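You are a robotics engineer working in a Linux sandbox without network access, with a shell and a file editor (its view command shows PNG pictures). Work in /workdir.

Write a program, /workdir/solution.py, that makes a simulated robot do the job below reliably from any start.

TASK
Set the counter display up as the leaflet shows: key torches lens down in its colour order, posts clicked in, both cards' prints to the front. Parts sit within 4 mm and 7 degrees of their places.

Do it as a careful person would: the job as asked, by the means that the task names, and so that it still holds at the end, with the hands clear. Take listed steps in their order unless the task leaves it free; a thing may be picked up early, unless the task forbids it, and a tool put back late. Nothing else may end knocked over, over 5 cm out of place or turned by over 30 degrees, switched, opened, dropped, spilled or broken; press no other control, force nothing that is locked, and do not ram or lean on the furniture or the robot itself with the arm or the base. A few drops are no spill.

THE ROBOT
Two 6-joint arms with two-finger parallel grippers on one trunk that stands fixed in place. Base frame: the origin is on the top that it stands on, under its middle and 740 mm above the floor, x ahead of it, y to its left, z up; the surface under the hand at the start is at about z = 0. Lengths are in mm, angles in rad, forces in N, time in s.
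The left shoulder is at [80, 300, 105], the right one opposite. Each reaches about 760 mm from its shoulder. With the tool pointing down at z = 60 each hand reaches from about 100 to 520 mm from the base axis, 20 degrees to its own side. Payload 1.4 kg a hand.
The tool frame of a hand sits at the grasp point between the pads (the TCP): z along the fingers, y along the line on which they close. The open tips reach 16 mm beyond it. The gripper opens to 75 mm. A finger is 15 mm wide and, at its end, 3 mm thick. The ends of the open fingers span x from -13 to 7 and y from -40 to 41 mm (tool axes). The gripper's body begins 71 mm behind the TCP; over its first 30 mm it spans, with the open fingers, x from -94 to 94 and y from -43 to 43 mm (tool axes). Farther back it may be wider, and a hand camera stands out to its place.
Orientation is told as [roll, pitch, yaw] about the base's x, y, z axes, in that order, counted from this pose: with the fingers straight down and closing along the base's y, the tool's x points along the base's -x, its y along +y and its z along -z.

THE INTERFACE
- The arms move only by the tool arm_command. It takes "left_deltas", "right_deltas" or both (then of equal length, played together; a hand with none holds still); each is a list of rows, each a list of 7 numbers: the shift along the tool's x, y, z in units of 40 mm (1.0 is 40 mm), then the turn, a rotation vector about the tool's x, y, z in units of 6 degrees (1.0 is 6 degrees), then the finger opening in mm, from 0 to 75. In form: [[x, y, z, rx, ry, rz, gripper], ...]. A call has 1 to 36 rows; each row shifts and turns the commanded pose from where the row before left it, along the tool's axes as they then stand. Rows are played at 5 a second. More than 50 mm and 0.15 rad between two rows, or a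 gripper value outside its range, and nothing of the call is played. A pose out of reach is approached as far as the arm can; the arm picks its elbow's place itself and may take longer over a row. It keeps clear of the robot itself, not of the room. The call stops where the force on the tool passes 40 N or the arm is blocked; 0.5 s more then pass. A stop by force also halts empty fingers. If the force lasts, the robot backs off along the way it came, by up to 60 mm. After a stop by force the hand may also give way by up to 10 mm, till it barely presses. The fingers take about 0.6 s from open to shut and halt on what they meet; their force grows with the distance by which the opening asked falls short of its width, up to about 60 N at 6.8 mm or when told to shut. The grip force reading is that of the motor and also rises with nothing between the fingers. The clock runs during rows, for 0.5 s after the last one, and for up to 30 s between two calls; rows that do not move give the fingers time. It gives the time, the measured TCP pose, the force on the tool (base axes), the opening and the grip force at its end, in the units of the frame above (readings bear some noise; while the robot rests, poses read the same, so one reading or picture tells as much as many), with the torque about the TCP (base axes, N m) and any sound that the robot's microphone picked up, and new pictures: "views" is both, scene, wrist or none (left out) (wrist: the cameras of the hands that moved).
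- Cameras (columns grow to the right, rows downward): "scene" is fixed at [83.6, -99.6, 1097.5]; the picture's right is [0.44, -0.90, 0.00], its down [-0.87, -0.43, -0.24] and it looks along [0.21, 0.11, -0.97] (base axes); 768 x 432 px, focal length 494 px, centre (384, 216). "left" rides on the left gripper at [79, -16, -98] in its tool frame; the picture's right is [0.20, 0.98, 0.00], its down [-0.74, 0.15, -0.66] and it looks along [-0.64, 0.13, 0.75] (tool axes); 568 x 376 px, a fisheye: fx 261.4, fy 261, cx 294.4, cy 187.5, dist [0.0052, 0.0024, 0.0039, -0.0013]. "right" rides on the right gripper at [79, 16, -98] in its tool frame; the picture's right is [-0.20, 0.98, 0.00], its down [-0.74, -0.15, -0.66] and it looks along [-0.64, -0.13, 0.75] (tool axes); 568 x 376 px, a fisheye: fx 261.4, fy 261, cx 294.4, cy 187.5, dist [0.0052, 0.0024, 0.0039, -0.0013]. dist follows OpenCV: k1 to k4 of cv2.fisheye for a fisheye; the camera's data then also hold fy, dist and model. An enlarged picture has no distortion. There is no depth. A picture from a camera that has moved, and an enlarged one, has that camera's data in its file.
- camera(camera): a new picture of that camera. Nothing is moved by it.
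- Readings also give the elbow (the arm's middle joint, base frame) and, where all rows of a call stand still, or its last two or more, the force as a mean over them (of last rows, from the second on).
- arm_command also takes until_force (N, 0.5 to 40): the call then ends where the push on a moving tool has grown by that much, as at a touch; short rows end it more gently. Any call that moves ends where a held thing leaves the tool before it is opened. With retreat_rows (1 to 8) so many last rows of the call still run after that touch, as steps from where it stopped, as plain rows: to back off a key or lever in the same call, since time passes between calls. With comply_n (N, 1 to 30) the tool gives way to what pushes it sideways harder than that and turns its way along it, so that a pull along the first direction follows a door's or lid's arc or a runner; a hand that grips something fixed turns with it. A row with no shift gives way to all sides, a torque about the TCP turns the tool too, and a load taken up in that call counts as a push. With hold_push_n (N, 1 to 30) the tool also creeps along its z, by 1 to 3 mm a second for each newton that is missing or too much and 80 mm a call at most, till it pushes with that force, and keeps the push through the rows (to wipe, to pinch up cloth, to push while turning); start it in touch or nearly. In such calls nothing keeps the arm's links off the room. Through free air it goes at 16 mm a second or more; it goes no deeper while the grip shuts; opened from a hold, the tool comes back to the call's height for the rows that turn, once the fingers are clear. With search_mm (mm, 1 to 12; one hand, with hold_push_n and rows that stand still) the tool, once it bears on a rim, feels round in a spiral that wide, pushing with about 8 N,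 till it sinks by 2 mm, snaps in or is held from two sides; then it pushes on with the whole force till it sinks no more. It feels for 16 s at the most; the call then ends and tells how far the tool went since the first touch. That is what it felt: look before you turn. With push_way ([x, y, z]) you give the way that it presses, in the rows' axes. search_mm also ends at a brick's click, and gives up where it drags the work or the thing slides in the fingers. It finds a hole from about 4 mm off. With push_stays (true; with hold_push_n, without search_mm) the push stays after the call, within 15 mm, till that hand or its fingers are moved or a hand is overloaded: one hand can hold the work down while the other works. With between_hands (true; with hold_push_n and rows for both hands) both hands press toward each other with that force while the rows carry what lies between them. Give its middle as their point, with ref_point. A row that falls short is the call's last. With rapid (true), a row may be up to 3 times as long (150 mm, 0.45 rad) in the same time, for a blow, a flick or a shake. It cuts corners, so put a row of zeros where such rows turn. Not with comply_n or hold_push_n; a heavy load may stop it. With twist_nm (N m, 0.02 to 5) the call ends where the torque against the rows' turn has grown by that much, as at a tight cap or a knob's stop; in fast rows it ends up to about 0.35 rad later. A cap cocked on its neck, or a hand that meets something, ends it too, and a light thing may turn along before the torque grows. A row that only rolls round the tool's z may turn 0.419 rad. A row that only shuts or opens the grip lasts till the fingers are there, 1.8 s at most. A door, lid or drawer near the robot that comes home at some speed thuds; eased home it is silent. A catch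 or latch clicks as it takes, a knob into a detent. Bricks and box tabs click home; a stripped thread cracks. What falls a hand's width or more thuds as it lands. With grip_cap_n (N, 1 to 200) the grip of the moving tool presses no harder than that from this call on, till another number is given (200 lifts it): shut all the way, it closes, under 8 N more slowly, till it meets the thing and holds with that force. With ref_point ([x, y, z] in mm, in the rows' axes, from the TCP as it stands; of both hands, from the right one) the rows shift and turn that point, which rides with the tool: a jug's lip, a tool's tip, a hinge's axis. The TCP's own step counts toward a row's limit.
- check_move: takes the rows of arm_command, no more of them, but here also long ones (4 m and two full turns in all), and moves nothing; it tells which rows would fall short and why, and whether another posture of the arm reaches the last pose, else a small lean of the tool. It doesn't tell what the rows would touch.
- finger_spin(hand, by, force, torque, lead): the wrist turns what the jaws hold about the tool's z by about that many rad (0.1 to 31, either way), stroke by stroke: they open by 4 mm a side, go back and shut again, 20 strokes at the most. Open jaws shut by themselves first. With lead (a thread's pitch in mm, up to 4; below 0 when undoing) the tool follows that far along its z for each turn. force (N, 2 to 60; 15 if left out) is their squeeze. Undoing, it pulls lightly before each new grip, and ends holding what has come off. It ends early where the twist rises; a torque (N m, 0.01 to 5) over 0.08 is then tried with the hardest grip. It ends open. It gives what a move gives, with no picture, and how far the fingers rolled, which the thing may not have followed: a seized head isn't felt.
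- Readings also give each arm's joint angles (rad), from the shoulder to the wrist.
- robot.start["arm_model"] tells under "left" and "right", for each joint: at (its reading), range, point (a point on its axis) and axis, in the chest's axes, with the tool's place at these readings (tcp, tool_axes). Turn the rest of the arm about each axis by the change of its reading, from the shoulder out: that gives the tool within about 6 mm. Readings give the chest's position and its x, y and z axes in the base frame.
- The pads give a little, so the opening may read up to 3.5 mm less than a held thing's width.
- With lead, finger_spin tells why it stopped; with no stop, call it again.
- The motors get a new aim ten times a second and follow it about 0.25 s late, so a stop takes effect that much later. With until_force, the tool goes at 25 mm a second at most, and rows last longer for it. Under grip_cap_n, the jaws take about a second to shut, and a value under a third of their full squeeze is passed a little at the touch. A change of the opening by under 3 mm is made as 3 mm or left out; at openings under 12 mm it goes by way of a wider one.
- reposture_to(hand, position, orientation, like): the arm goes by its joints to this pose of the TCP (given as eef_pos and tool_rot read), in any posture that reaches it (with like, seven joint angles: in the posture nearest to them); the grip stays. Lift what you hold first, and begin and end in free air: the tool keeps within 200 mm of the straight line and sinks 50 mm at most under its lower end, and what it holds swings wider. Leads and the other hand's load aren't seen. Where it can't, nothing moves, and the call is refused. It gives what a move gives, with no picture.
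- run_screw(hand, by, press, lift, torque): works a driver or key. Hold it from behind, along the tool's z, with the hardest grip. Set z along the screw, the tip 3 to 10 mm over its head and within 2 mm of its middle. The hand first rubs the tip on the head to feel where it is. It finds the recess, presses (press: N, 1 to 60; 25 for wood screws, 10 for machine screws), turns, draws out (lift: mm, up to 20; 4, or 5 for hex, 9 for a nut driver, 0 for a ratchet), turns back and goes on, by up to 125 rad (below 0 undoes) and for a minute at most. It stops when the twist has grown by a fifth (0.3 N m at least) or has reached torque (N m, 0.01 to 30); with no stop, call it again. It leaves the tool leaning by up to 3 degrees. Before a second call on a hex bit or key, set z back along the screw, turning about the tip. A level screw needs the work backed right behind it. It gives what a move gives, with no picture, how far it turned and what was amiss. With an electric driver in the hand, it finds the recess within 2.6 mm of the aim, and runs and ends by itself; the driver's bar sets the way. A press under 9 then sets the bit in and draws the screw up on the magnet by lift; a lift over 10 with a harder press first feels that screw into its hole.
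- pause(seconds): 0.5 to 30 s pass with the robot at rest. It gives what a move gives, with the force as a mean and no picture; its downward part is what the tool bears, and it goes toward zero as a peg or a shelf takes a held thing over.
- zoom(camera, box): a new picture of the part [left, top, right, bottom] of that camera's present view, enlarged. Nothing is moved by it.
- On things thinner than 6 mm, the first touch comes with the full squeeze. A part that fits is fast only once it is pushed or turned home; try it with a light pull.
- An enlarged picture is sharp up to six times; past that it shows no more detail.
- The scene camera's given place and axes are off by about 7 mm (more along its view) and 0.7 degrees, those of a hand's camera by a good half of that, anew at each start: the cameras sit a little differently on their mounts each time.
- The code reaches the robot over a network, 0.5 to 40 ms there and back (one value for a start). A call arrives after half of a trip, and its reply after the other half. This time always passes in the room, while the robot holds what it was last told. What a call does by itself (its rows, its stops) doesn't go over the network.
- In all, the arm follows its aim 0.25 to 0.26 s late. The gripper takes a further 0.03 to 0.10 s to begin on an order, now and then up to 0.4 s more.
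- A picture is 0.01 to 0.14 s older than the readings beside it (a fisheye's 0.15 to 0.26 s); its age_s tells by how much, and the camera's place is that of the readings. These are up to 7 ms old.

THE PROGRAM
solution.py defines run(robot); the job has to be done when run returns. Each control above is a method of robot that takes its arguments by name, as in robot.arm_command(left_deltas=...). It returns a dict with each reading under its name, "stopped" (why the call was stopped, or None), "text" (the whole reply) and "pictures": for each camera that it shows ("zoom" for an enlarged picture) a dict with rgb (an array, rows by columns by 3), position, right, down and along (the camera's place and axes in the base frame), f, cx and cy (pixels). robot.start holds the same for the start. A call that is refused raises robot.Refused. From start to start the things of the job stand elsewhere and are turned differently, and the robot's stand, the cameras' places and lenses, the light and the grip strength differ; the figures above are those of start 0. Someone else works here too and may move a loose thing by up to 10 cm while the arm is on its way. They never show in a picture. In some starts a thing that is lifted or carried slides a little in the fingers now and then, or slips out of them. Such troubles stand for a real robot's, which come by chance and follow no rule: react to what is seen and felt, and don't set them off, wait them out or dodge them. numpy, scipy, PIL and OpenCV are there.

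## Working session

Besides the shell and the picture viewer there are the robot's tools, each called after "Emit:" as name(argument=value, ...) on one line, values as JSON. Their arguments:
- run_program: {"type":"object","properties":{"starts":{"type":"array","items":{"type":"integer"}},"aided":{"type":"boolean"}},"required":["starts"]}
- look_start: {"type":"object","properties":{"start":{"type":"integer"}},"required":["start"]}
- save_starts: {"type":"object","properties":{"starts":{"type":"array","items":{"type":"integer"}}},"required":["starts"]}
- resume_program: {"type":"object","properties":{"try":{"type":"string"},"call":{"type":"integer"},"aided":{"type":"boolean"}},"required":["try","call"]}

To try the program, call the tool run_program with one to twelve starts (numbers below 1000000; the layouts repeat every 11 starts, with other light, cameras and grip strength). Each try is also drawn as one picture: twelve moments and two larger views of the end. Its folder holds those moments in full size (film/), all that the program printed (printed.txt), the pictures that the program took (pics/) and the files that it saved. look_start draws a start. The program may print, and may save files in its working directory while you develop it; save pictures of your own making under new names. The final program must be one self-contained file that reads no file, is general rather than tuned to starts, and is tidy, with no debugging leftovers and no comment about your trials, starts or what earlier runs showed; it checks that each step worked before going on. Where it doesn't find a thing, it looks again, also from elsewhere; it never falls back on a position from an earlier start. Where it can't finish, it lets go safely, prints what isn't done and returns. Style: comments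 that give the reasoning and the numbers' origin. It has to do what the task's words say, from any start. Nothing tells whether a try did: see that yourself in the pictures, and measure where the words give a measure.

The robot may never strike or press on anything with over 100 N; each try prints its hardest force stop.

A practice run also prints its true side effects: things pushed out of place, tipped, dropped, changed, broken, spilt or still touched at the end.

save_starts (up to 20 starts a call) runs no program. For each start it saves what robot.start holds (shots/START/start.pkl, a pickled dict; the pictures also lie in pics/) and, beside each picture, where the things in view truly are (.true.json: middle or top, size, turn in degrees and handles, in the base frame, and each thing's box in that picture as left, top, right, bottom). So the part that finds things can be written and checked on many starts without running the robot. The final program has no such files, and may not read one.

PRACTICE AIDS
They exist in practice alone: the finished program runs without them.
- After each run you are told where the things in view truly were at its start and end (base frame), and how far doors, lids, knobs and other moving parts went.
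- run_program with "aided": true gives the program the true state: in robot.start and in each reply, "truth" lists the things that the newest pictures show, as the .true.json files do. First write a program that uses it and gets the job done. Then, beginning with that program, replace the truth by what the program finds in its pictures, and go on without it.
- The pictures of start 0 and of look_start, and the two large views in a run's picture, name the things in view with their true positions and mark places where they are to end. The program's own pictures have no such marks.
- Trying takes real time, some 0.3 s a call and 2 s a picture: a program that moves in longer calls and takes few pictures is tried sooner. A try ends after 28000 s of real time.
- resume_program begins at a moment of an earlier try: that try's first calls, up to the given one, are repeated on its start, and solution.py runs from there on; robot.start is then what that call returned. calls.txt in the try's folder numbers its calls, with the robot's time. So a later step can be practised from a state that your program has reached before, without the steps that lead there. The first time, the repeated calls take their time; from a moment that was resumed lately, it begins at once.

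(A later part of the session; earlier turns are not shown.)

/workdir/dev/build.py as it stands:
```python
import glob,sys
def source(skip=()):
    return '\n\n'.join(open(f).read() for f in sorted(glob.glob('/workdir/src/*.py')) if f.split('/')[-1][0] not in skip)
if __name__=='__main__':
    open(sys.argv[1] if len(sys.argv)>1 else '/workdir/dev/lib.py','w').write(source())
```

```bash
cd /workdir; cat dev/hooks.py; cat dev/x_all.py; cat dev/mk.py
```

```text
"""dev-only instrumentation, appended to the sources in practice runs"""
import builtins,pickle,time,sys,os,traceback
import warnings;warnings.filterwarnings('ignore',message='Gimbal')
np.set_printoptions(precision=2,suppress=True,linewidth=220)
LIMIT=3000
class Dev:
    n=0;calls=0;t=0;log=None;t0=time.time();truth=None;view=None;cell=None
def note(*a):
    if Dev.log is None: Dev.log=open('log.txt','w')
    Dev.log.write('[%d c%d %.0fs] '%(Dev.n,Dev.calls,time.time()-Dev.t0)+' '.join(str(v) for v in a)+'\n');Dev.log.flush()
def brief(T): return '(%.0f %.0f %.0f | %s)'%(*T[:3,3],' '.join('%.0f'%v for v in Rotation.from_matrix(T[:3,:3]).as_euler('xyz',degrees=True)))
class Wrapped:
    def __init__(s,robot): s.r=robot;s.start=robot.start;s.Refused=robot.Refused;Dev.truth=robot.start.get('truth');RESUME or pickle.dump(robot.start,open('start.pkl','wb'))
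    def __getattr__(s,name):
        def f(**k):
            if time.time()-Dev.t0>LIMIT: raise SystemError('too long')
            Dev.calls+=1;r=getattr(s.r,name)(**k);Dev.truth=r.get('truth') or Dev.truth
            if name=='zoom': Dev.picture=r['pictures']['zoom'];Dev.cam=k['camera']
            else:
                Dev.reply={a:b for a,b in r.items() if a not in('pictures','truth')}
                extra=[l for l in r['text'].split('\n') if not l.startswith(('time','left_','right_','chest','left joints','right joints'))]
                if extra or r['stopped']: note('  >>',name,r['stopped'],extra)
            return r
        return f
def overlay(view,marks,x=None):
    b=view.camera.belief;x0=b.x
    if x is not None: b.x=x
    im=getattr(view,'im',None)
    if im is None: im=np.clip(view.rgb[:,:,::-1]*1.15,0,255).astype(np.uint8)
    for m in marks:
        for p,o in zip(m.projection()[0],m.agreement()): cv2.circle(im,tuple(np.round(p*16).astype(int).clip(-99999,99999)),14,(0,255,0) if o else (0,0,255),-1,cv2.LINE_AA,4)
    b.x=x0;view.im=im;return im
_vi=View.__init__
def _view_init(s,*a):
    _vi(s,*a);Dev.n+=1;s.n=Dev.n;Dev.view=s
View.__init__=_view_init
def snapshot(name=None):
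    c=Dev.cell;os.makedirs('snap',exist_ok=True)
    d=dict(x=c.belief.x,P=c.belief.P.astype(np.float64),picture={k:v for k,v in Dev.picture.items() if k!='rgb'},png=cv2.imencode('.png',Dev.picture['rgb'])[1],cam=Dev.cam,truth=Dev.truth,
      things=[(t.name,t.found,t.home,t.slack,None if t.parent is None else (t.parent.side if isinstance(t.parent,Arm) else c.things.index(t.parent))) for t in c.things],
      hands={k:(h.q,h.levers,h.opening,h.camera.home,h.aim,None if h.held is None else c.things.index(h.held)) for k,h in c.hands.items()},scene=c.scene_camera.home,wall=c.side_wall,far_left=c.far_left,tints=c.tints)
    pickle.dump(d,open('snap/%s.pkl'%(name or '%03d'%Dev.n),'wb'))
_cv=Cell.view
def _cell_view(s,*a,**k):
    v=_cv(s,*a,**k);Dev.cell=s;snapshot();return v
Cell.view=_cell_view
_seek=Fit.seek
def _fit_seek(s,*a,**k):
    r=_seek(s,*a,**k)
    if not getattr(Dev,'quiet',False):
        os.makedirs('look',exist_ok=True);im=overlay(s.view,s.marks,s.x);cv2.imwrite('look/%03d.jpg'%s.view.n,im)
        b=s.belief;before=[inv(s.view.camera.pose)@t.pose for t in s.things];x0=b.x;b.x=s.x;after=[inv(s.view.camera.pose)@t.pose for t in s.things];b.x=x0
        note('  fit',Dev.cam,getattr(s.things[0],'name','finger')+'+'*(len(s.things)-1),'match %.2f surprise %.0f n %d'%(s.match,s.surprise,sum(map(len,s.marks))),'moved',' '.join('%.1f/%.1f'%(apart(p,q)[0],apart(p,q)[1]/DEG) for p,q in zip(before[:1],after)))
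    return r
Fit.seek=_fit_seek
_rec=recognise
def recognise(view,groups,spot,wary):
    Dev.quiet=True
    try: doubt=_rec(view,groups,spot,wary)
    finally: Dev.quiet=False
    group=([g for g in groups if g[0].found]+groups)[0];r=group[0].found
    f=Fit(view,group,view.camera.belief.P);f.refine(f.start,(.8,));os.makedirs('look',exist_ok=True);cv2.imwrite('look/%03d.jpg'%view.n,overlay(view,f.marks,f.x))
    note('  rec',Dev.cam,group[0].name,spot.round(),r,'match %.2f colour %.2f'%(f.match,colour_match(f)) if r else '',brief(group[0].pose) if r else 'doubt' if doubt else '');return doubt
TRUE={'base':'display base','post':'display post','cap':'post cap'}
def versus(t):
    n='key torch' if 'torch' in t.name else TRUE.get(t.name,t.name);c=[x for x in Dev.truth or [] if x['name']==n]
    if not c: return ''
    x=min(c,key=lambda x:norm(x['centre']-t.centre));y=np.arctan2(t.pose[1,0],t.pose[0,0])/DEG
    return 'vs truth %s'%(t.centre-x['centre']).round(1)+('' if 'torch' in n else ' yaw %.1f tilt %s'%((y-x['yaw']+180)%360-180,x['tilt']))

def _named():
    G=globals();N={}
    for k,v in G.items():
        if isinstance(v,type) and v.__module__==Belief.__module__: N['class',k]=v
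    for v in list(G.values())+list(TORCHES.values()):
        if isinstance(v,Kind): N['kind',v.name]=v;N['shape',v.name]=v.shape
    return N
def save(name=None):
    c=Dev.cell;os.makedirs('state',exist_ok=True);ids={id(v):k for k,v in _named().items()};ids[id(c.robot)]=('robot',)
    class P(pickle.Pickler):
        def persistent_id(s,o): return ids.get(id(o))
    with open('state/%s.pkl'%(name or Dev.calls),'wb') as f: P(f).dump((c,Dev.n,Dev.calls,Dev.truth))
def restore(robot,path):
    N=_named();N['robot',]=robot
    class U(pickle.Unpickler):
        def persistent_load(s,k): return N[tuple(k)]
    c,Dev.n,Dev.calls,Dev.truth=U(open(path,'rb')).load();Dev.cell=c;return c

_pr=Hand.press
def _press(s,posture,point,force):
    r=_pr(s,posture,point,force);note('    press',force,'F',Dev.reply[s.side+'_contact_force'],'moved',(s.pose[:3,3]-s.frames_at(posture)[6][:3,3]).round(1),'open',s.opening);return r
Hand.press=_press

def traced(cls,names):
    for name in names:
        def wrap(f,name=name):
            def g(s,*a,**k):
                def show(v): return v.side if isinstance(v,Arm) else v.name if isinstance(v,Thing) else ''
                note('>',name,*filter(None,map(show,(s,)+a)))
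                try: r=f(s,*a,**k)
                except Trouble as e: note('<',name,'TROUBLE',e);raise
                if name in('lower',): note('<',name,r)
                return r
            return g
        setattr(cls,name,wrap(getattr(cls,name)))
traced(Worker,['take','grip','set_in','hand_over','lay_down','move','clear_away','lower','let_go','second_eye','press_home','press_anew']);traced(Hand,['park'])
_ns=Plan.next_step
def _next(s,seat,*a,**k):
    r=_ns(s,seat,*a,**k);note('PLAN',s.thing.name,r[0].side,r[1],'cost %.1f'%s.cost,'at',brief(s.thing.pose),brief(r[2][0]) if r[1]=='take' else '');return r
Plan.next_step=_next
_gl=Hand.glide
def _glide(s,pose,*a,**k):
    r=_gl(s,pose,*a,**k);d=to_vector(inv(pose)@s.pose);note('    glide',s.side,brief(pose),'miss',(s.pose[:3,3]-pose[:3,3]).round(1),'%.1f'%(norm(d[3:])/DEG),'F',r[s.side+'_contact_force'],'open',s.opening);return r
Hand.glide=_glide
_br=Worker.bring
def _bring(s,thing,seat):
    _br(s,thing,seat);d,a=seat.miss(thing);note('DONE',thing.name,'miss %.1f %.1f'%(d,a/DEG),versus(thing))
Worker.bring=_bring
for _n in('take','set_in','hand_over','lay_down'):
    def _w(f):
        def g(s,*a,**k):
            r=f(s,*a,**k);save();note('STATE',Dev.calls);return r
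        return g
    setattr(Worker,_n,_w(getattr(Worker,_n)))

_fo=Cell.follow
def _follow(s,view,things,*a):
    r=_fo(s,view,things,*a)
    if not r: note('  UNSEEN',things[0].name)
    return r
Cell.follow=_follow

def print(*a,**k):
    if a and str(a[0]).endswith('trying again'): note('SAY',*a)
    else: builtins.print(*a,**k)
_run=run
_init=Job.__init__
def _job_init(s,r): _init(s,r);Dev.cell=s
Job.__init__=_job_init
traced(Job,['survey','read_leaflet','place_base','complete','draw_rack_near','return_rack','withdraw']);traced(Worker,['look_over','put_all_down']);traced(Cell,['lose'])
def dump():
    for t in Dev.cell.things: note(t.name,t.known,brief(t.pose),versus(t))
_pb=Job.place_base
def _place_base(s):
    note(s.order);dump();save();note('STATE',Dev.calls);_pb(s);save();note('STATE',Dev.calls)
Job.place_base=_place_base
def run(robot):
    w=Wrapped(robot)
    try:
        if RESUME:
            c=restore(w,RESUME)
            if not any(t.seat and t.parent is not c.rack for t in c.things) and not any(h.held for h in c.hands.values()): c.place_base()
            for k in STAGES: c.fill(*c.places[k])
            if STAGES[-1]==15: c.complete(c.places);c.return_rack();c.withdraw();print(c.undone(c.places))
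        else: _run(w)
    except Exception: note(traceback.format_exc());print('exception')
    finally:
        dump();save('end')
        c=Dev.cell
        print('real %.0f s;'%(time.time()-Dev.t0),'misses',' '.join('%.1f/%.0f'%(s.miss(p)[0],s.miss(p)[1]/DEG) for s,ps in c.places for p in ps if p.seat is s))
"""python3 dev/mk.py STAGES [RESUME]: writes solution.py = sources + hooks + dev/x_all.py"""
import sys;sys.path.insert(0,'/workdir/dev')
from build import source
s=source();open('/workdir/dev/lib.py','w').write(s)
h=open('/workdir/dev/hooks.py').read()
open('/workdir/dev/libh.py','w').write(s+'\n\n'+h)
a=sys.argv[1:]
head='STAGES=list(%s)\nRESUME=%r\n'%(a[0] if a else 'range(16)','/workdir/runs/%s/state/%s.pkl'%(a[1],a[2]) if len(a)>1 else None)
open('/workdir/solution.py','w').write(s+'\n\n'+h+'\n\n'+head+open('/workdir/dev/x_all.py').read())
```

```bash
cd /workdir; cat dev/tile.py; cat tmp/sv.py; python3 dev/tile.py 3 520 runs/036_start129/look/290.jpg runs/036_start129/look/292.jpg runs/036_start129/look/294.jpg runs/036_start129/look/296.jpg runs/036_start129/look/298.jpg runs/036_start129/look/300.jpg; grep -n "purple" runs/036_start129/log.txt | head -60 | cut -c1-200
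```

```text
import sys,cv2,numpy as np
def tile(files,cols=3,out='/workdir/dev/v.png',w=None,label=True):
    ims=[cv2.imread(f) if isinstance(f,str) else f for f in files]
    if w: ims=[cv2.resize(i,(w,int(i.shape[0]*w/i.shape[1])),interpolation=cv2.INTER_AREA if w<i.shape[1] else cv2.INTER_CUBIC) for i in ims]
    W=max(i.shape[1] for i in ims);H=max(i.shape[0] for i in ims)
    rows=(len(ims)+cols-1)//cols
    M=np.zeros((rows*H,cols*W,3),np.uint8)
    for k,i in enumerate(ims):
        y,x=k//cols*H,k%cols*W
        M[y:y+i.shape[0],x:x+i.shape[1]]=i
        if label and isinstance(files[k],str): cv2.putText(M,files[k].split('/')[-1][:-4],(x+4,y+16),0,.5,(0,0,255),1)
    cv2.imwrite(out,M)
if __name__=='__main__':
    tile(sys.argv[3:],int(sys.argv[1]),w=int(sys.argv[2]))
import sys,pickle,cv2,numpy as np
sys.path.insert(0,'/workdir/dev')
from tile import tile
run=sys.argv[1];ims=[]
for k in sys.argv[2:]:
    d=pickle.load(open('/workdir/runs/%s/snap/%03d.pkl'%(run,int(k)),'rb'))
    im=cv2.imdecode(d['png'],1)[:,:,::-1].copy();cv2.putText(im,k+d['cam'],(5,40),0,1.2,(0,0,255),2);ims.append(im)
tile(ims,3,w=520)
12:[8 c15 99s]   rec scene purple torch [155. 252.  11.] True match 0.97 colour 0.86 (128 246 13 | 101 -75 76)
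18:[14 c21 116s]   rec scene purple torch [434. 165.  11.] True match 0.93 colour 0.88 (407 154 13 | 101 -75 83)
26:[30 c41 221s]   fit right purple torch match 0.99 surprise 0 n 448 moved 0.7/0.1
54:[56 c74 294s]   fit right purple torch match 0.99 surprise 0 n 416 moved 0.8/0.1
58:[59 c78 300s]   fit right purple torch match 0.90 surprise 0 n 382 moved 0.6/0.1
62:[63 c82 303s]   fit right purple torch match 0.97 surprise 2 n 271 moved 1.0/0.0
74:[71 c93 320s] ['green', 'purple', 'red', 'yellow', 'red', 'yellow', 'green', 'purple']
83:[71 c93 320s] purple torch True (125 244 13 | 101 -75 76) vs truth [-6.9  0.1  0.3]
87:[71 c93 320s] purple torch True (405 153 13 | 101 -75 82) vs truth [-6.9 -0.4  0.3]
272:[111 c213 537s] PLAN purple torch left take cost 5.5 at (405 152 13 | 101 -75 82) (8 2 5 | 0 78 -165)
273:[111 c213 537s] > take left purple torch
274:[111 c213 537s] > grip left purple torch
275:[112 c215 542s]   fit left purple torch match 0.98 surprise 3 n 364 moved 2.2/0.5
277:[113 c217 544s]   fit left purple torch match 0.97 surprise 1 n 294 moved 0.9/0.2
280:[114 c221 548s]   fit left purple torch match 0.97 surprise 0 n 358 moved 0.4/0.5
282:[114 c221 549s] PLAN purple torch left hand over cost 4.9 at (402 154 40 | 104 -75 80) 
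285:[115 c224 556s]   fit left purple torch match 0.95 surprise 0 n 368 moved 0.2/0.1
286:[115 c224 556s] > grip right purple torch
287:[116 c226 561s]   fit right purple torch match 0.90 surprise 2 n 245 moved 2.0/0.4
289:[117 c228 564s]   fit right purple torch match 0.91 surprise 1 n 288 moved 1.2/0.2
295:[118 c235 572s]   fit right purple torch match 0.95 surprise 1 n 303 moved 0.7/0.7
297:[118 c235 572s] PLAN purple torch right set in cost 0.0 at (171 -61 154 | 8 -29 49) 
302:[120 c239 587s]   fit right purple torch match 0.94 surprise 0 n 318 moved 0.4/0.2
308:[121 c243 598s]   fit left purple torch match 0.88 surprise 4 n 284 moved 1.3/0.6
310:[122 c244 601s]   fit right purple torch match 0.97 surprise 1 n 319 moved 0.3/0.1
317:[123 c250 607s]   fit left purple torch match 0.87 surprise 3 n 313 moved 0.9/0.2
319:[124 c251 609s]   fit right purple torch match 0.97 surprise 1 n 324 moved 0.4/0.1
328:[125 c258 617s]   fit left purple torch match 0.93 surprise 2 n 433 moved 0.2/0.6
330:[126 c259 619s]   fit right purple torch match 0.95 surprise 1 n 295 moved 0.2/0.4
332:[126 c259 619s] DONE purple torch miss 0.4 0.6 vs truth [-7.  -0.3 -0.9]
674:[206 c510 1126s] PLAN purple torch left take cost 18.8 at (125 244 13 | 101 -75 76) (12 4 31 | 90 0 -75)
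675:[206 c510 1126s] > take left purple torch
676:[206 c510 1126s] > grip left purple torch
678:[207 c513 1137s]   fit left purple torch match 0.92 surprise 0 n 254 moved 0.8/0.2
680:[208 c515 1139s]   fit left purple torch match 0.96 surprise 1 n 278 moved 1.0/0.1
685:[208 c516 1159s] PLAN purple torch left take cost 21.7 at (125 245 13 | 101 -75 76) (10 3 48 | 180 60 15)
686:[208 c516 1159s] > take left purple torch
687:[208 c516 1159s] > grip left purple torch
688:[209 c518 1168s]   fit left purple torch match 0.03 surprise 1 n 250 moved 1.4/0.2
689:[209 c518 1169s]   fit left purple torch match 0.07 surprise 0 n 250 moved 2.1/0.8
690:[209 c518 1169s]   fit left purple torch match 0.20 surprise 9 n 330 moved 38.9/2.9
691:[209 c518 1169s]   UNSEEN purple torch
692:[209 c518 1169s] > lose purple torch
693:[209 c518 1169s] < grip TROUBLE the purple torch is not where it was
694:[209 c518 1169s] < take TROUBLE the purple torch is not where it was
695:[209 c518 1169s] SAY the purple torch is not where it was; trying again
698:[227 c542 1219s]   rec scene purple torch [167. 642.  11.] False  doubt
699:[229 c545 1228s]   rec left purple torch [127. 614.  11.] False  
704:[246 c573 1299s]   rec left purple torch [ 59. -81.  11.] False  
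705:[248 c576 1313s]   rec left purple torch [ 197. -273.   11.] False  
707:[255 c586 1341s]   rec left purple torch [521. 543.  11.] False  
708:[259 c592 1355s]   rec scene purple torch [168. 647.  11.] False  doubt
709:[262 c597 1367s]   rec left purple torch [ 57. -76.  11.] False  
710:[264 c599 1371s]   rec scene purple torch [ 57. 145.  11.] False  doubt
711:[266 c601 1374s]   rec scene purple torch [ 59. 144.  11.] False  doubt
712:[268 c603 1377s]   rec scene purple torch [ 61. 130.  31.] False  doubt
714:[271 c607 1386s]   rec right purple torch [-43. 410.  11.] False  
716:[273 c610 1391s] SAY not found: purple torch; trying again
718:[287 c631 1450s]   rec left purple torch [ 164. -257.   11.] False  
719:[290 c634 1458s]   rec scene purple torch [ 195. -215.   31.] True match 0.85 colour 0.56 (212 -226 13 | 101 -75 -168)
```

View /workdir/dev/v.png

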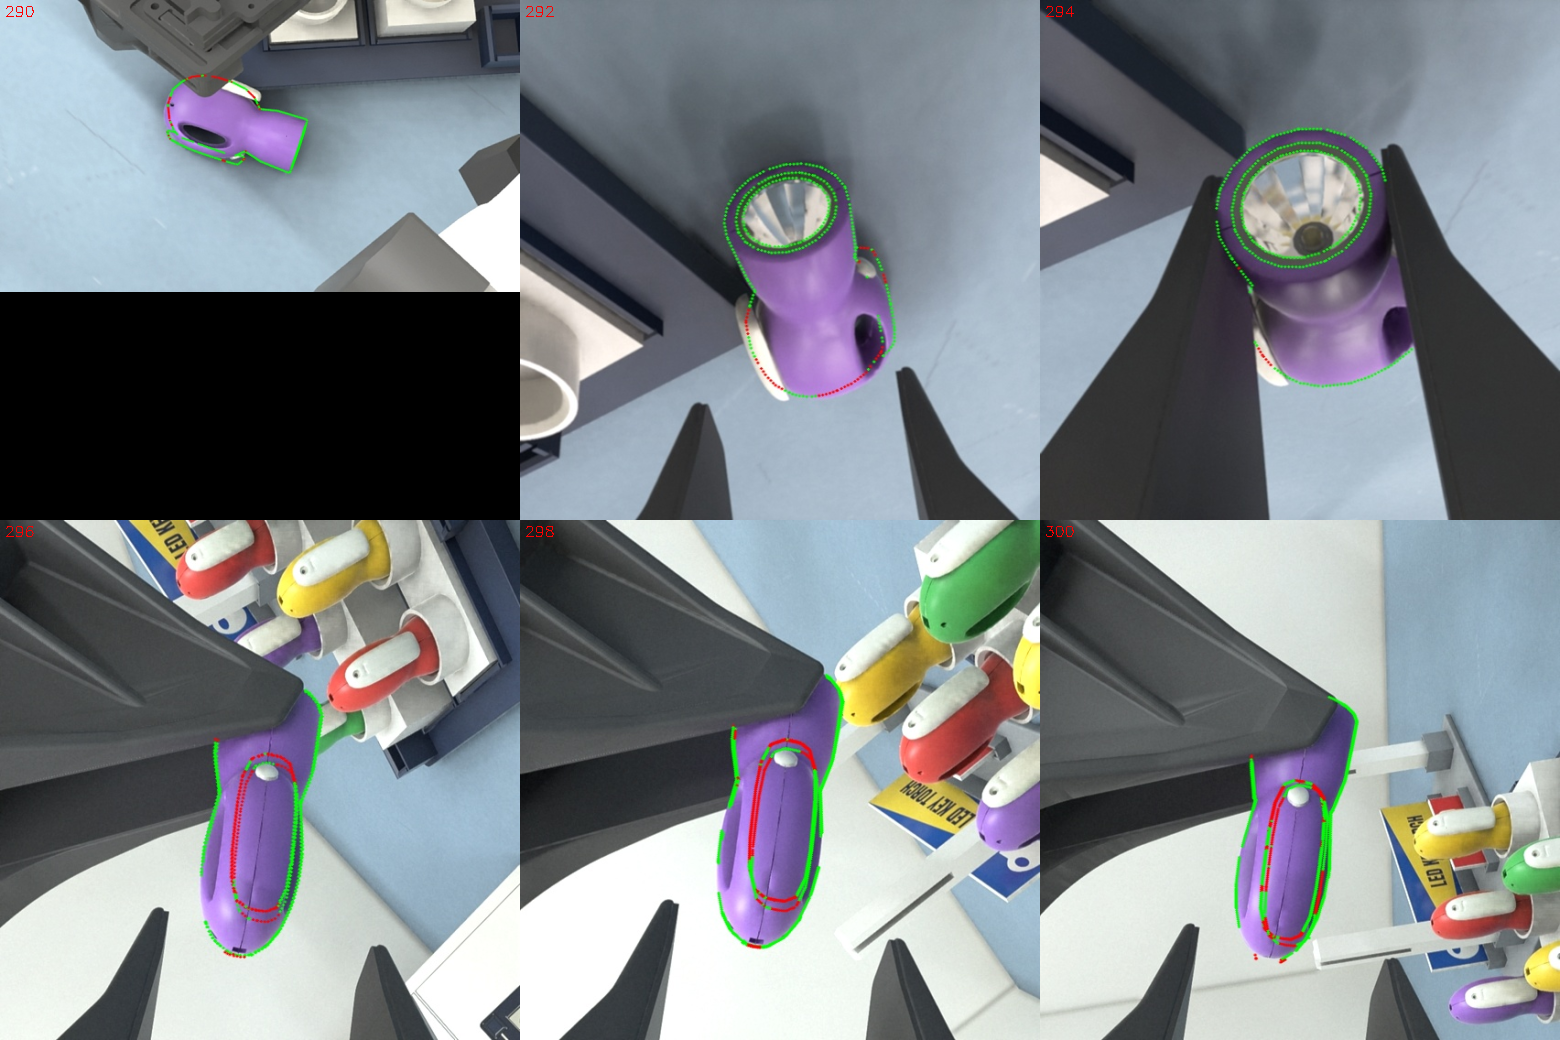

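```bash
cd /workdir; grep -n "" runs/036_start123/log.txt | awk -F'[][]' '{split($2,a," "); if (a[1]>=246 && a[1]<=292) print}' | grep -v "glide" | cut -c1-190 | head -150
```

```text
865:[246 c654 1314s]   fit right post match 0.95 surprise 0 n 272 moved 0.5/0.2
867:[246 c655 1315s] > second_eye right
868:[246 c656 1318s] > lower right
870:[247 c658 1321s]   fit left base match 0.79 surprise 2 n 233 moved 2.3/0.3
871:[247 c658 1323s]   fit left base match 0.80 surprise 1 n 238 moved 3.2/1.1
872:[247 c658 1324s]   fit left post match 0.72 surprise 1 n 241 moved 0.8/0.2
873:[247 c658 1325s]   fit left post match 0.73 surprise 0 n 233 moved 1.3/0.3
874:[247 c658 1326s]   fit left post match 0.86 surprise 3 n 229 moved 15.6/5.6
875:[248 c659 1328s]   fit right base match 0.00 surprise 0 n 0 moved 0.0/0.0
876:[248 c659 1328s]   fit right base match 0.00 surprise 0 n 0 moved 0.0/0.0
877:[248 c659 1328s]   fit right base match 0.00 surprise 0 n 0 moved 0.0/0.0
878:[248 c659 1328s]   UNSEEN base
879:[248 c659 1329s]   fit right post match 0.74 surprise 3 n 251 moved 11.3/3.4
880:[248 c659 1330s]   fit right post match 0.77 surprise 2 n 308 moved 13.1/4.3
881:[248 c659 1331s]   fit right post match 0.69 surprise 1 n 251 moved 14.6/5.2
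887:[249 c665 1339s]   fit left base match 0.79 surprise 0 n 225 moved 0.5/0.1
888:[249 c665 1340s]   fit left base match 0.86 surprise 0 n 225 moved 0.7/0.2
889:[249 c665 1341s]   fit left post match 0.85 surprise 3 n 238 moved 2.7/0.7
890:[249 c665 1341s]   fit left post match 0.92 surprise 2 n 243 moved 3.6/2.5
891:[250 c666 1343s]   fit right base match 0.00 surprise 0 n 0 moved 0.0/0.0
892:[250 c666 1343s]   fit right base match 0.00 surprise 0 n 0 moved 0.0/0.0
893:[250 c666 1343s]   fit right base match 0.00 surprise 0 n 0 moved 0.0/0.0
894:[250 c666 1343s]   UNSEEN base
895:[250 c666 1344s]   fit right post match 0.77 surprise 0 n 315 moved 0.3/0.2
896:[250 c666 1345s]   fit right post match 0.69 surprise 2 n 307 moved 6.3/2.4
897:[250 c666 1346s]   fit right post match 0.79 surprise 0 n 323 moved 3.0/1.2
901:[251 c670 1352s]   fit left base match 0.80 surprise 0 n 223 moved 0.5/0.1
902:[251 c670 1353s]   fit left base match 0.86 surprise 0 n 220 moved 0.6/0.2
903:[251 c670 1353s]   fit left post match 0.85 surprise 1 n 241 moved 1.1/0.2
904:[251 c670 1354s]   fit left post match 0.87 surprise 0 n 238 moved 1.7/0.6
905:[252 c671 1356s]   fit right base match 0.00 surprise 0 n 0 moved 0.0/0.0
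906:[252 c671 1356s]   fit right base match 0.00 surprise 0 n 0 moved 0.0/0.0
907:[252 c671 1356s]   fit right base match 0.00 surprise 0 n 0 moved 0.0/0.0
908:[252 c671 1356s]   UNSEEN base
909:[252 c671 1357s]   fit right post match 0.77 surprise 0 n 315 moved 0.1/0.1
910:[252 c671 1358s]   fit right post match 0.76 surprise 0 n 318 moved 1.4/0.6
911:[252 c671 1359s]   fit right post match 0.77 surprise 0 n 317 moved 1.4/0.8
918:[252 c677 1366s] < lower False
920:[252 c678 1367s] > lower right
922:[253 c680 1370s]   fit left base match 0.82 surprise 0 n 221 moved 0.1/0.0
923:[253 c680 1370s]   fit left base match 0.83 surprise 0 n 223 moved 0.2/0.1
924:[253 c680 1371s]   fit left post match 0.90 surprise 2 n 245 moved 0.9/0.3
925:[254 c681 1372s]   fit right base match 0.00 surprise 0 n 0 moved 0.0/0.0
926:[254 c681 1372s]   fit right base match 0.00 surprise 0 n 0 moved 0.0/0.0
927:[254 c681 1372s]   fit right base match 0.00 surprise 0 n 0 moved 0.0/0.0
928:[254 c681 1372s]   UNSEEN base
929:[254 c681 1372s]   fit right post match 0.76 surprise 0 n 315 moved 0.2/0.1
930:[254 c681 1373s]   fit right post match 0.76 surprise 0 n 316 moved 1.9/0.7
931:[254 c681 1373s]   fit right post match 0.74 surprise 0 n 319 moved 2.3/0.9
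934:[255 c684 1378s]   fit left base match 0.81 surprise 0 n 220 moved 0.3/0.0
935:[255 c684 1379s]   fit left base match 0.84 surprise 0 n 225 moved 0.6/0.3
936:[255 c684 1380s]   fit left post match 0.90 surprise 0 n 250 moved 0.3/0.1
937:[256 c685 1381s]   fit right base match 0.00 surprise 0 n 0 moved 0.0/0.0
938:[256 c685 1381s]   fit right base match 0.00 surprise 0 n 0 moved 0.0/0.0
939:[256 c685 1381s]   fit right base match 0.00 surprise 0 n 0 moved 0.0/0.0
940:[256 c685 1381s]   UNSEEN base
941:[256 c685 1382s]   fit right post match 0.77 surprise 0 n 316 moved 0.2/0.1
942:[256 c685 1382s]   fit right post match 0.77 surprise 0 n 319 moved 1.7/0.7
943:[256 c685 1383s]   fit right post match 0.77 surprise 0 n 320 moved 1.8/0.9
950:[256 c691 1390s] < lower False
952:[256 c692 1392s] < set_in TROUBLE the post does not go into its seat
953:[256 c692 1392s] SAY the post does not go into its seat; trying again
954:[256 c692 1393s] PLAN post right set in cost 11.7 at (430 -220 34 | 0 -1 -1) 
955:[256 c692 1393s] > set_in right
956:[257 c694 1396s]   fit right post match 0.78 surprise 0 n 292 moved 0.1/0.0
957:[257 c694 1396s]   fit right post match 0.75 surprise 2 n 284 moved 6.9/2.8
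958:[257 c694 1396s]   fit right post match 0.94 surprise 1 n 284 moved 6.0/1.6
960:[257 c695 1397s] > second_eye right
961:[257 c696 1399s] > lower right
963:[258 c698 1401s]   fit left base match 0.81 surprise 0 n 295 moved 0.9/0.1
964:[258 c698 1401s]   fit left base match 0.87 surprise 0 n 295 moved 0.7/0.3
965:[258 c698 1402s]   fit left post match 0.88 surprise 14 n 406 moved 7.2/1.1
966:[258 c698 1402s]   fit left post match 0.86 surprise 5 n 409 moved 7.0/2.6
967:[259 c699 1403s]   fit right base match 0.00 surprise 0 n 0 moved 0.0/0.0
968:[259 c699 1403s]   fit right base match 0.00 surprise 0 n 0 moved 0.0/0.0
969:[259 c699 1403s]   fit right base match 0.00 surprise 0 n 0 moved 0.0/0.0
970:[259 c699 1403s]   UNSEEN base
971:[259 c699 1404s]   fit right post match 0.88 surprise 1 n 307 moved 1.1/0.2
977:[260 c705 1410s]   fit left base match 0.89 surprise 0 n 270 moved 0.2/0.0
978:[260 c705 1410s]   fit left post match 0.87 surprise 2 n 394 moved 0.6/0.4
979:[261 c706 1411s]   fit right base match 0.00 surprise 0 n 0 moved 0.0/0.0
980:[261 c706 1411s]   fit right base match 0.00 surprise 0 n 0 moved 0.0/0.0
981:[261 c706 1411s]   fit right base match 0.00 surprise 0 n 0 moved 0.0/0.0
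982:[261 c706 1411s]   UNSEEN base
983:[261 c706 1411s]   fit right post match 0.86 surprise 1 n 307 moved 0.7/0.1
984:[261 c706 1411s]   fit right post match 0.88 surprise 1 n 309 moved 9.5/3.7
991:[261 c712 1418s] < lower False
993:[261 c713 1419s] > lower right
999:[262 c719 1425s]   fit left base match 0.87 surprise 1 n 288 moved 0.5/0.1
1000:[262 c719 1425s]   fit left post match 0.87 surprise 2 n 389 moved 1.1/0.4
1001:[263 c720 1426s]   fit right base match 0.00 surprise 0 n 0 moved 0.0/0.0
1002:[263 c720 1426s]   fit right base match 0.00 surprise 0 n 0 moved 0.0/0.0
1003:[263 c720 1426s]   fit right base match 0.00 surprise 0 n 0 moved 0.0/0.0
1004:[263 c720 1426s]   UNSEEN base
1005:[263 c720 1426s]   fit right post match 0.85 surprise 1 n 308 moved 0.6/0.1
1006:[263 c720 1426s]   fit right post match 0.71 surprise 1 n 309 moved 10.0/3.8
1007:[263 c720 1427s]   fit right post match 0.66 surprise 0 n 259 moved 10.8/3.8
1013:[264 c726 1434s]   fit left base match 0.85 surprise 0 n 282 moved 0.2/0.1
1014:[264 c726 1434s]   fit left base match 0.89 surprise 0 n 275 moved 0.6/0.4
1015:[264 c726 1434s]   fit left post match 0.89 surprise 0 n 395 moved 0.5/0.3
1016:[265 c727 1435s]   fit right base match 0.00 surprise 0 n 0 moved 0.0/0.0
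1017:[265 c727 1436s]   fit right base match 0.00 surprise 0 n 0 moved 0.0/0.0
1018:[265 c727 1436s]   fit right base match 0.00 surprise 0 n 0 moved 0.0/0.0
1019:[265 c727 1436s]   UNSEEN base
1020:[265 c727 1436s]   fit right post match 0.83 surprise 0 n 306 moved 0.5/0.1
1021:[265 c727 1436s]   fit right post match 0.84 surprise 1 n 299 moved 9.7/4.1
1028:[265 c733 1442s] < lower False
1030:[265 c734 1443s] > lower right
1033:[266 c737 1447s]   fit left base match 0.87 surprise 0 n 265 moved 0.3/0.1
1034:[266 c737 1448s]   fit left post match 0.89 surprise 5 n 393 moved 1.7/0.3
1035:[267 c738 1449s]   fit right base match 0.00 surprise 0 n 0 moved 0.0/0.0
1036:[267 c738 1449s]   fit right base match 0.00 surprise 0 n 0 moved 0.0/0.0
1037:[267 c738 1449s]   fit right base match 0.00 surprise 0 n 0 moved 0.0/0.0
1038:[267 c738 1449s]   UNSEEN base
1039:[267 c738 1449s]   fit right post match 0.84 surprise 0 n 307 moved 0.3/0.1
1040:[267 c738 1450s]   fit right post match 0.89 surprise 2 n 308 moved 9.8/3.4
1043:[268 c741 1454s]   fit left base match 0.87 surprise 0 n 261 moved 0.2/0.1
1044:[268 c741 1455s]   fit left post match 0.88 surprise 0 n 387 moved 0.5/0.2
1045:[269 c742 1456s]   fit right base match 0.00 surprise 0 n 0 moved 0.0/0.0
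1046:[269 c742 1456s]   fit right base match 0.00 surprise 0 n 0 moved 0.0/0.0
1047:[269 c742 1456s]   fit right base match 0.00 surprise 0 n 0 moved 0.0/0.0
1048:[269 c742 1456s]   UNSEEN base
1049:[269 c742 1456s]   fit right post match 0.84 surprise 0 n 306 moved 0.3/0.0
1050:[269 c742 1457s]   fit right post match 0.90 surprise 4 n 298 moved 1.3/2.9
1053:[269 c744 1460s] < lower False
1055:[269 c745 1462s] > lower right
1061:[270 c751 1468s]   fit left base match 0.69 surprise 1 n 283 moved 1.4/0.1
1062:[270 c751 1470s]   fit left base match 0.89 surprise 0 n 278 moved 0.8/0.5
1063:[270 c751 1470s]   fit left post match 0.89 surprise 1 n 403 moved 0.7/0.3
1064:[271 c752 1472s]   fit right base match 0.00 surprise 0 n 0 moved 0.0/0.0
1065:[271 c752 1472s]   fit right base match 0.00 surprise 0 n 0 moved 0.0/0.0
1066:[271 c752 1472s]   fit right base match 0.00 surprise 0 n 0 moved 0.0/0.0
1067:[271 c752 1472s]   UNSEEN base
1068:[271 c752 1473s]   fit right post match 0.88 surprise 0 n 307 moved 0.3/0.0
1072:[272 c756 1477s]   fit left base match 0.89 surprise 0 n 276 moved 0.3/0.1
1073:[272 c756 1478s]   fit left post match 0.89 surprise 1 n 408 moved 0.6/0.2
1074:[273 c757 1479s]   fit right base match 0.00 surprise 0 n 0 moved 0.0/0.0
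1075:[273 c757 1479s]   fit right base match 0.00 surprise 0 n 0 moved 0.0/0.0
1076:[273 c757 1479s]   fit right base match 0.00 surprise 0 n 0 moved 0.0/0.0
1077:[273 c757 1479s]   UNSEEN base
1078:[273 c757 1479s]   fit right post match 0.86 surprise 0 n 308 moved 0.3/0.0
1079:[273 c757 1480s]   fit right post match 0.90 surprise 1 n 306 moved 9.8/3.7
1082:[273 c759 1483s] < lower False
1084:[273 c760 1484s] > lower right
1090:[274 c766 1489s]   fit left base match 0.92 surprise 0 n 307 moved 0.2/0.1
1091:[274 c766 1490s]   fit left post match 0.91 surprise 9 n 385 moved 1.4/0.4
1092:[275 c767 1491s]   fit right base match 0.00 surprise 0 n 0 moved 0.0/0.0
1093:[275 c767 1491s]   fit right base match 0.00 surprise 0 n 0 moved 0.0/0.0
1094:[275 c767 1491s]   fit right base match 0.00 surprise 0 n 0 moved 0.0/0.0
1095:[275 c767 1491s]   UNSEEN base
```

```bash
cd /workdir; python3 dev/tile.py 3 520 runs/036_start123/look/246.jpg runs/036_start123/look/247.jpg runs/036_start123/look/248.jpg runs/036_start123/look/251.jpg runs/036_start123/look/258.jpg runs/036_start123/look/259.jpg  runs/036_start123/look/262.jpg runs/036_start123/look/272.jpg runs/036_start123/look/273.jpg; grep -n "" runs/036_start123/log.txt | awk -F'[][]' '{split($2,a," "); if (a[1]>=240 && a[1]<=252 || a[1]>=276 && a[1]<=290) print}' | grep -v "base match 0.00\|UNSEEN base" | cut -c1-170 | head -130
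```

```text
827:[240 c629 1251s]   fit left base match 0.86 surprise 0 n 237 moved 0.5/0.0
828:[240 c629 1252s]   fit left post match 0.88 surprise 1 n 144 moved 0.5/0.1
829:[241 c630 1254s]   fit right base match 0.93 surprise 0 n 99 moved 0.0/0.0
830:[241 c630 1254s]   fit right post match 0.89 surprise 0 n 330 moved 0.2/0.1
831:[241 c631 1255s]     glide right (227 -227 124 | 179 44 -92) miss [-0.2  0.2  0.8] 0.2 F [0.6, 0.1, -0.1] open 17.5
832:[241 c632 1256s]     glide right (227 -227 116 | 179 44 -92) miss [ 0.2  0.7 -0.4] 0.3 F [1.4, -0.7, 1.4] open 17.5
833:[241 c633 1258s]     glide right (227 -227 100 | 179 44 -92) miss [0.1 0.6 4.5] 0.1 F [0.7, -0.2, 4.5] open 17.5
834:[241 c633 1258s] < lower True
835:[241 c633 1258s] > press_home right
836:[241 c635 1264s]     press 16 F [0.0, -0.9, 14.5] moved [-1.1 -1.5 -2.4] open 17.5
837:[241 c636 1267s]   >> arm_command None ['heard: snap']
838:[241 c636 1267s]     press 24 F [2.0, 2.4, 22.0] moved [-1.5 -2.3 -5. ] open 17.5
839:[241 c637 1272s]     press 2 F [-1.8, 1.2, 0.0] moved [-0.9 -0.3 -1.2] open 17.5
840:[241 c637 1272s] > let_go right
841:[241 c638 1273s]     glide right (226 -226 103 | 179 44 -92) miss [-0.1 -0.1  0.1] 0.2 F [-0.2, 0.6, 0.7] open 17.5
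842:[241 c640 1275s]     glide right (226 -246 123 | 179 44 -91) miss [-1.1 -0.  -2.2] 0.5 F [-1.0, 1.2, -1.6] open 26.4
843:[242 c641 1277s]   fit left base match 0.84 surprise 1 n 231 moved 0.5/0.1
844:[242 c641 1278s]   fit left base match 0.86 surprise 0 n 235 moved 0.9/0.3
845:[242 c641 1279s]   fit left post match 0.88 surprise 3 n 154 moved 0.4/0.1
846:[243 c642 1280s]   fit right base match 0.95 surprise 2 n 168 moved 2.2/0.4
847:[243 c642 1280s]   fit right post match 0.97 surprise 1 n 291 moved 0.5/0.1
848:[243 c642 1280s] STATE 642
849:[243 c642 1280s] DONE post miss 0.1 0.1 vs truth [-3.2 -0.3 -0.5] yaw 0.7 tilt 0
850:[243 c642 1282s] PLAN post right take cost 9.8 at (522 -571 6 | -0 0 -92) (-7 0 138 | 180 75 180)
851:[243 c642 1282s] > take right post
852:[243 c642 1282s] > grip right post
853:[243 c644 1299s]     glide right (524 -544 159 | -180 75 88) miss [-0.9 -0.7 -2.3] 0.6 F [4.4, 0.3, 1.2] open 30.4
854:[244 c645 1301s]   fit right rack+ match 0.95 surprise 3 n 294 moved 2.0/0.3
855:[244 c645 1301s]   fit right post match 0.94 surprise 0 n 293 moved 0.0/0.0
856:[244 c646 1302s]     glide right (522 -565 144 | -180 75 88) miss [-2.1 -1.4 -0.5] 0.5 F [3.5, 0.1, 0.9] open 30.4
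857:[244 c647 1302s]     glide right (522 -565 144 | -180 75 88) miss [-0.8  1.1  2.2] 0.4 F [-7.8, -0.8, -1.9] open 30.4
858:[244 c648 1302s]     glide right (522 -565 144 | -180 75 88) miss [-1.1  0.   1.6] 0.3 F [-2.0, -0.3, -0.1] open 30.4
859:[244 c649 1303s]     glide right (522 -565 144 | -180 75 88) miss [ 0.1 -0.4 -0.2] 0.2 F [3.1, 0.6, 0.8] open 30.4
860:[244 c651 1305s]     glide right (522 -565 179 | -179 75 88) miss [-1.3  1.1 -1.5] 0.2 F [-2.2, 0.0, -1.6] open 13.2
861:[245 c652 1307s]   fit right post match 0.90 surprise 2 n 253 moved 1.5/0.3
862:[245 c652 1307s] STATE 652
863:[245 c652 1308s] PLAN post right set in cost 5.3 at (522 -570 40 | 0 0 -92) 
864:[245 c652 1308s] > set_in right
865:[246 c654 1314s]   fit right post match 0.95 surprise 0 n 272 moved 0.5/0.2
866:[246 c655 1315s]     glide right (421 -222 177 | -179 75 180) miss [-0.3 -0.  -0.6] 0.3 F [0.5, -0.1, 3.0] open 13.2
867:[246 c655 1315s] > second_eye right
868:[246 c656 1318s] > lower right
869:[246 c657 1319s]     glide right (421 -222 173 | -179 75 180) miss [-0.4 -0.4  0.2] 0.3 F [0.2, -0.3, 0.4] open 13.2
870:[247 c658 1321s]   fit left base match 0.79 surprise 2 n 233 moved 2.3/0.3
871:[247 c658 1323s]   fit left base match 0.80 surprise 1 n 238 moved 3.2/1.1
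872:[247 c658 1324s]   fit left post match 0.72 surprise 1 n 241 moved 0.8/0.2
873:[247 c658 1325s]   fit left post match 0.73 surprise 0 n 233 moved 1.3/0.3
874:[247 c658 1326s]   fit left post match 0.86 surprise 3 n 229 moved 15.6/5.6
879:[248 c659 1329s]   fit right post match 0.74 surprise 3 n 251 moved 11.3/3.4
880:[248 c659 1330s]   fit right post match 0.77 surprise 2 n 308 moved 13.1/4.3
881:[248 c659 1331s]   fit right post match 0.69 surprise 1 n 251 moved 14.6/5.2
882:[248 c660 1332s]     glide right (425 -222 172 | -177 76 -175) miss [1.6 2.  2.8] 0.6 F [1.6, 1.8, 0.6] open 13.2
883:[248 c661 1333s]     glide right (425 -222 172 | -177 76 -175) miss [0.8 1.  2.7] 0.6 F [3.8, 1.2, 1.8] open 13.2
884:[248 c662 1334s]     glide right (425 -222 172 | -177 76 -175) miss [1.  1.  2.5] 0.5 F [-0.8, 0.2, 1.9] open 13.2
885:[248 c663 1335s]     glide right (425 -222 172 | -177 76 -175) miss [0.9 0.7 2.5] 0.7 F [0.4, 0.6, 1.1] open 13.2
886:[248 c664 1336s]     glide right (425 -222 172 | -177 76 -175) miss [0.9 0.6 2.5] 0.5 F [1.3, 0.6, 0.5] open 13.2
887:[249 c665 1339s]   fit left base match 0.79 surprise 0 n 225 moved 0.5/0.1
888:[249 c665 1340s]   fit left base match 0.86 surprise 0 n 225 moved 0.7/0.2
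889:[249 c665 1341s]   fit left post match 0.85 surprise 3 n 238 moved 2.7/0.7
890:[249 c665 1341s]   fit left post match 0.92 surprise 2 n 243 moved 3.6/2.5
895:[250 c666 1344s]   fit right post match 0.77 surprise 0 n 315 moved 0.3/0.2
896:[250 c666 1345s]   fit right post match 0.69 surprise 2 n 307 moved 6.3/2.4
897:[250 c666 1346s]   fit right post match 0.79 surprise 0 n 323 moved 3.0/1.2
898:[250 c667 1348s]     glide right (425 -222 172 | -177 76 -177) miss [ 0.1 -0.8  0.4] 0.2 F [-1.0, -0.9, -0.9] open 13.2
899:[250 c668 1349s]     glide right (425 -222 172 | -177 76 -177) miss [ 0.5 -0.6  0.4] 0.2 F [-1.2, 0.0, -0.1] open 13.2
900:[250 c669 1349s]     glide right (425 -222 172 | -177 76 -177) miss [ 0.2 -0.1  0.4] 0.2 F [-0.3, -0.2, 1.0] open 13.2
901:[251 c670 1352s]   fit left base match 0.80 surprise 0 n 223 moved 0.5/0.1
902:[251 c670 1353s]   fit left base match 0.86 surprise 0 n 220 moved 0.6/0.2
903:[251 c670 1353s]   fit left post match 0.85 surprise 1 n 241 moved 1.1/0.2
904:[251 c670 1354s]   fit left post match 0.87 surprise 0 n 238 moved 1.7/0.6
909:[252 c671 1357s]   fit right post match 0.77 surprise 0 n 315 moved 0.1/0.1
910:[252 c671 1358s]   fit right post match 0.76 surprise 0 n 318 moved 1.4/0.6
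911:[252 c671 1359s]   fit right post match 0.77 surprise 0 n 317 moved 1.4/0.8
912:[252 c672 1361s]     glide right (425 -222 171 | -177 76 -177) miss [ 0.8 -0.6  1.6] 0.3 F [0.3, 0.1, 2.0] open 13.2
913:[252 c673 1361s]     glide right (425 -222 171 | -177 76 -177) miss [ 0.4 -0.9  1.6] 0.5 F [-1.7, -2.1, -0.8] open 13.2
914:[252 c674 1362s]     glide right (425 -222 171 | -177 76 -177) miss [0.1 0.4 1.4] 0.4 F [-0.6, -0.5, 1.7] open 13.2
915:[252 c675 1363s]     glide right (425 -222 171 | -177 76 -177) miss [0.  0.3 1.4] 0.4 F [-0.1, -0.4, 2.2] open 13.2
916:[252 c676 1364s]     glide right (425 -222 171 | -177 76 -177) miss [0.5 0.3 1.4] 0.2 F [-1.6, -1.7, 0.8] open 13.2
917:[252 c677 1366s]     glide right (425 -222 163 | -177 76 -177) miss [2.4 1.3 9.3] 1.7 F [-0.9, -0.5, 2.8] open 13.2
918:[252 c677 1366s] < lower False
919:[252 c678 1367s]     glide right (428 -221 177 | -179 77 -178) miss [-1.2  0.4 -4.2] 0.8 F [-0.1, -0.4, 2.7] open 13.2
920:[252 c678 1367s] > lower right
921:[252 c679 1368s]     glide right (425 -222 175 | -177 76 -177) miss [ 0.4 -0.2 -2.3] 0.3 F [0.0, 0.7, 0.0] open 13.2
1101:[276 c771 1496s]   fit left base match 0.90 surprise 0 n 286 moved 0.1/0.0
1102:[276 c771 1496s]   fit left post match 0.92 surprise 0 n 408 moved 0.5/0.1
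1107:[277 c772 1497s]   fit right post match 0.84 surprise 0 n 309 moved 0.2/0.0
1108:[277 c772 1497s]   fit right post match 0.85 surprise 2 n 304 moved 6.5/2.9
1109:[277 c773 1498s]     glide right (419 -221 169 | -179 76 -176) miss [-0.4 -1.   0.8] 0.1 F [-0.5, 0.4, 0.2] open 13.2
1110:[277 c774 1499s]     glide right (419 -221 169 | -179 76 -176) miss [-0.5  0.8  1. ] 0.3 F [-0.6, -1.0, 0.2] open 13.2
1111:[277 c775 1500s]     glide right (419 -221 169 | -179 76 -176) miss [0.7 0.2 0.8] 0.4 F [-0.6, 0.6, 0.7] open 13.2
1112:[277 c776 1501s]     glide right (419 -221 169 | -179 76 -176) miss [0.8 0.1 0.9] 0.4 F [1.3, 0.4, 0.3] open 13.2
1113:[277 c777 1502s]     glide right (419 -221 169 | -179 76 -176) miss [0.3 0.3 1. ] 0.3 F [1.2, -0.6, 0.4] open 13.2
1114:[277 c778 1503s]     glide right (419 -221 161 | -179 76 -176) miss [2.7 1.6 8.9] 1.7 F [1.9, 0.3, 2.3] open 13.2
1115:[277 c778 1503s] < lower False
1116:[277 c779 1505s]     glide right (421 -220 174 | -180 77 -177) miss [-0.8 -0.6 -4.1] 0.6 F [1.0, 0.3, -1.7] open 13.2
1117:[277 c779 1505s] > lower right
1118:[277 c780 1506s]     glide right (421 -224 173 | -179 76 -176) miss [-0.1  0.4 -2.7] 0.2 F [-0.9, 0.3, -2.7] open 13.2
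1119:[277 c781 1506s]     glide right (421 -224 173 | -179 76 -176) miss [-1.   0.6 -2.3] 0.3 F [-2.4, -1.2, -3.3] open 13.2
1120:[277 c782 1507s]     glide right (421 -224 173 | -179 76 -176) miss [-0.4 -0.8 -1.8] 0.4 F [-3.7, -0.1, -1.9] open 13.2
1121:[277 c783 1508s]     glide right (421 -224 173 | -179 76 -176) miss [-0.2 -0.6 -0.7] 0.2 F [0.1, 0.7, -1.9] open 13.2
1122:[278 c784 1510s]   fit left base match 0.86 surprise 0 n 282 moved 0.1/0.0
1123:[278 c784 1510s]   fit left post match 0.87 surprise 3 n 388 moved 1.2/0.3
1124:[278 c784 1511s]   fit left post match 0.86 surprise 0 n 390 moved 1.6/1.0
1129:[279 c785 1513s]   fit right post match 0.85 surprise 0 n 308 moved 0.2/0.0
1130:[279 c785 1514s]   fit right post match 0.84 surprise 1 n 305 moved 7.2/3.1
1131:[279 c786 1515s]     glide right (421 -224 170 | -179 76 -176) miss [0.2 0.7 2.2] 0.3 F [-1.5, -2.8, -1.8] open 13.2
1132:[279 c787 1516s]     glide right (421 -224 170 | -179 76 -176) miss [ 0.4 -0.8  1.1] 0.3 F [3.1, 2.3, 1.9] open 13.2
1133:[279 c788 1516s]     glide right (421 -224 170 | -179 76 -176) miss [-0.3 -0.5  0.6] 0.3 F [-1.9, -1.9, -1.9] open 13.2
1134:[279 c789 1517s]     glide right (421 -224 170 | -179 76 -176) miss [0.  0.3 0.4] 0.1 F [0.1, -0.2, 0.1] open 13.2
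1135:[280 c790 1519s]   fit left base match 0.86 surprise 0 n 276 moved 0.1/0.0
1136:[280 c790 1522s]   fit left base match 0.89 surprise 0 n 274 moved 0.7/0.4
1137:[280 c790 1522s]   fit left post match 0.91 surprise 1 n 398 moved 0.7/0.2
1142:[281 c791 1524s]   fit right post match 0.84 surprise 0 n 307 moved 0.2/0.0
1143:[281 c791 1525s]   fit right post match 0.91 surprise 4 n 294 moved 2.0/3.0
1144:[281 c792 1526s]     glide right (421 -224 169 | -178 76 -179) miss [0.5 0.4 0.8] 0.5 F [-0.6, 0.0, 0.5] open 13.2
1145:[281 c793 1527s]     glide right (421 -224 169 | -178 76 -179) miss [ 0.4 -1.   0.8] 0.5 F [1.0, 1.3, 1.9] open 13.2
1146:[281 c794 1528s]     glide right (421 -224 169 | -178 76 -179) miss [-0.2  1.5  0.9] 0.2 F [0.4, -0.5, 1.4] open 13.2
1147:[281 c795 1528s]     glide right (421 -224 169 | -178 76 -179) miss [ 0.3 -0.   0.8] 0.1 F [0.7, 0.3, 0.8] open 13.2
1148:[281 c796 1529s]     glide right (421 -224 169 | -178 76 -179) miss [ 0.3 -0.   0.9] 0.2 F [-0.5, 0.2, 0.7] open 13.2
1149:[281 c797 1531s]     glide right (421 -224 161 | -178 76 -179) miss [2.8 0.5 8.5] 1.4 F [-0.6, 0.8, 4.6] open 13.2
1150:[281 c797 1531s] < lower False
1151:[281 c798 1532s]     glide right (424 -224 174 | 179 78 179) miss [-1.8 -0.3 -4.5] 0.9 F [0.9, -0.5, -1.2] open 13.2
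1152:[281 c798 1532s] < set_in TROUBLE the post does not go into its seat
1153:[281 c798 1532s] SAY the post does not go into its seat; trying again
1154:[281 c798 1546s] PLAN post right hand over cost 14.4 at (429 -223 33 | 0 -0 -1) 
1155:[281 c798 1546s] > hand_over right
1156:[281 c798 1546s] > park left
1157:[282 c801 1560s]   fit right post match 0.96 surprise 0 n 277 moved 0.3/0.3
1158:[282 c802 1560s]     glide right (297 62 150 | 121 60 115) miss [-0.8 -0.7 -0.1] 0.3 F [0.0, -1.5, -1.1] open 13.2
1159:[282 c802 1560s] > grip left post
```

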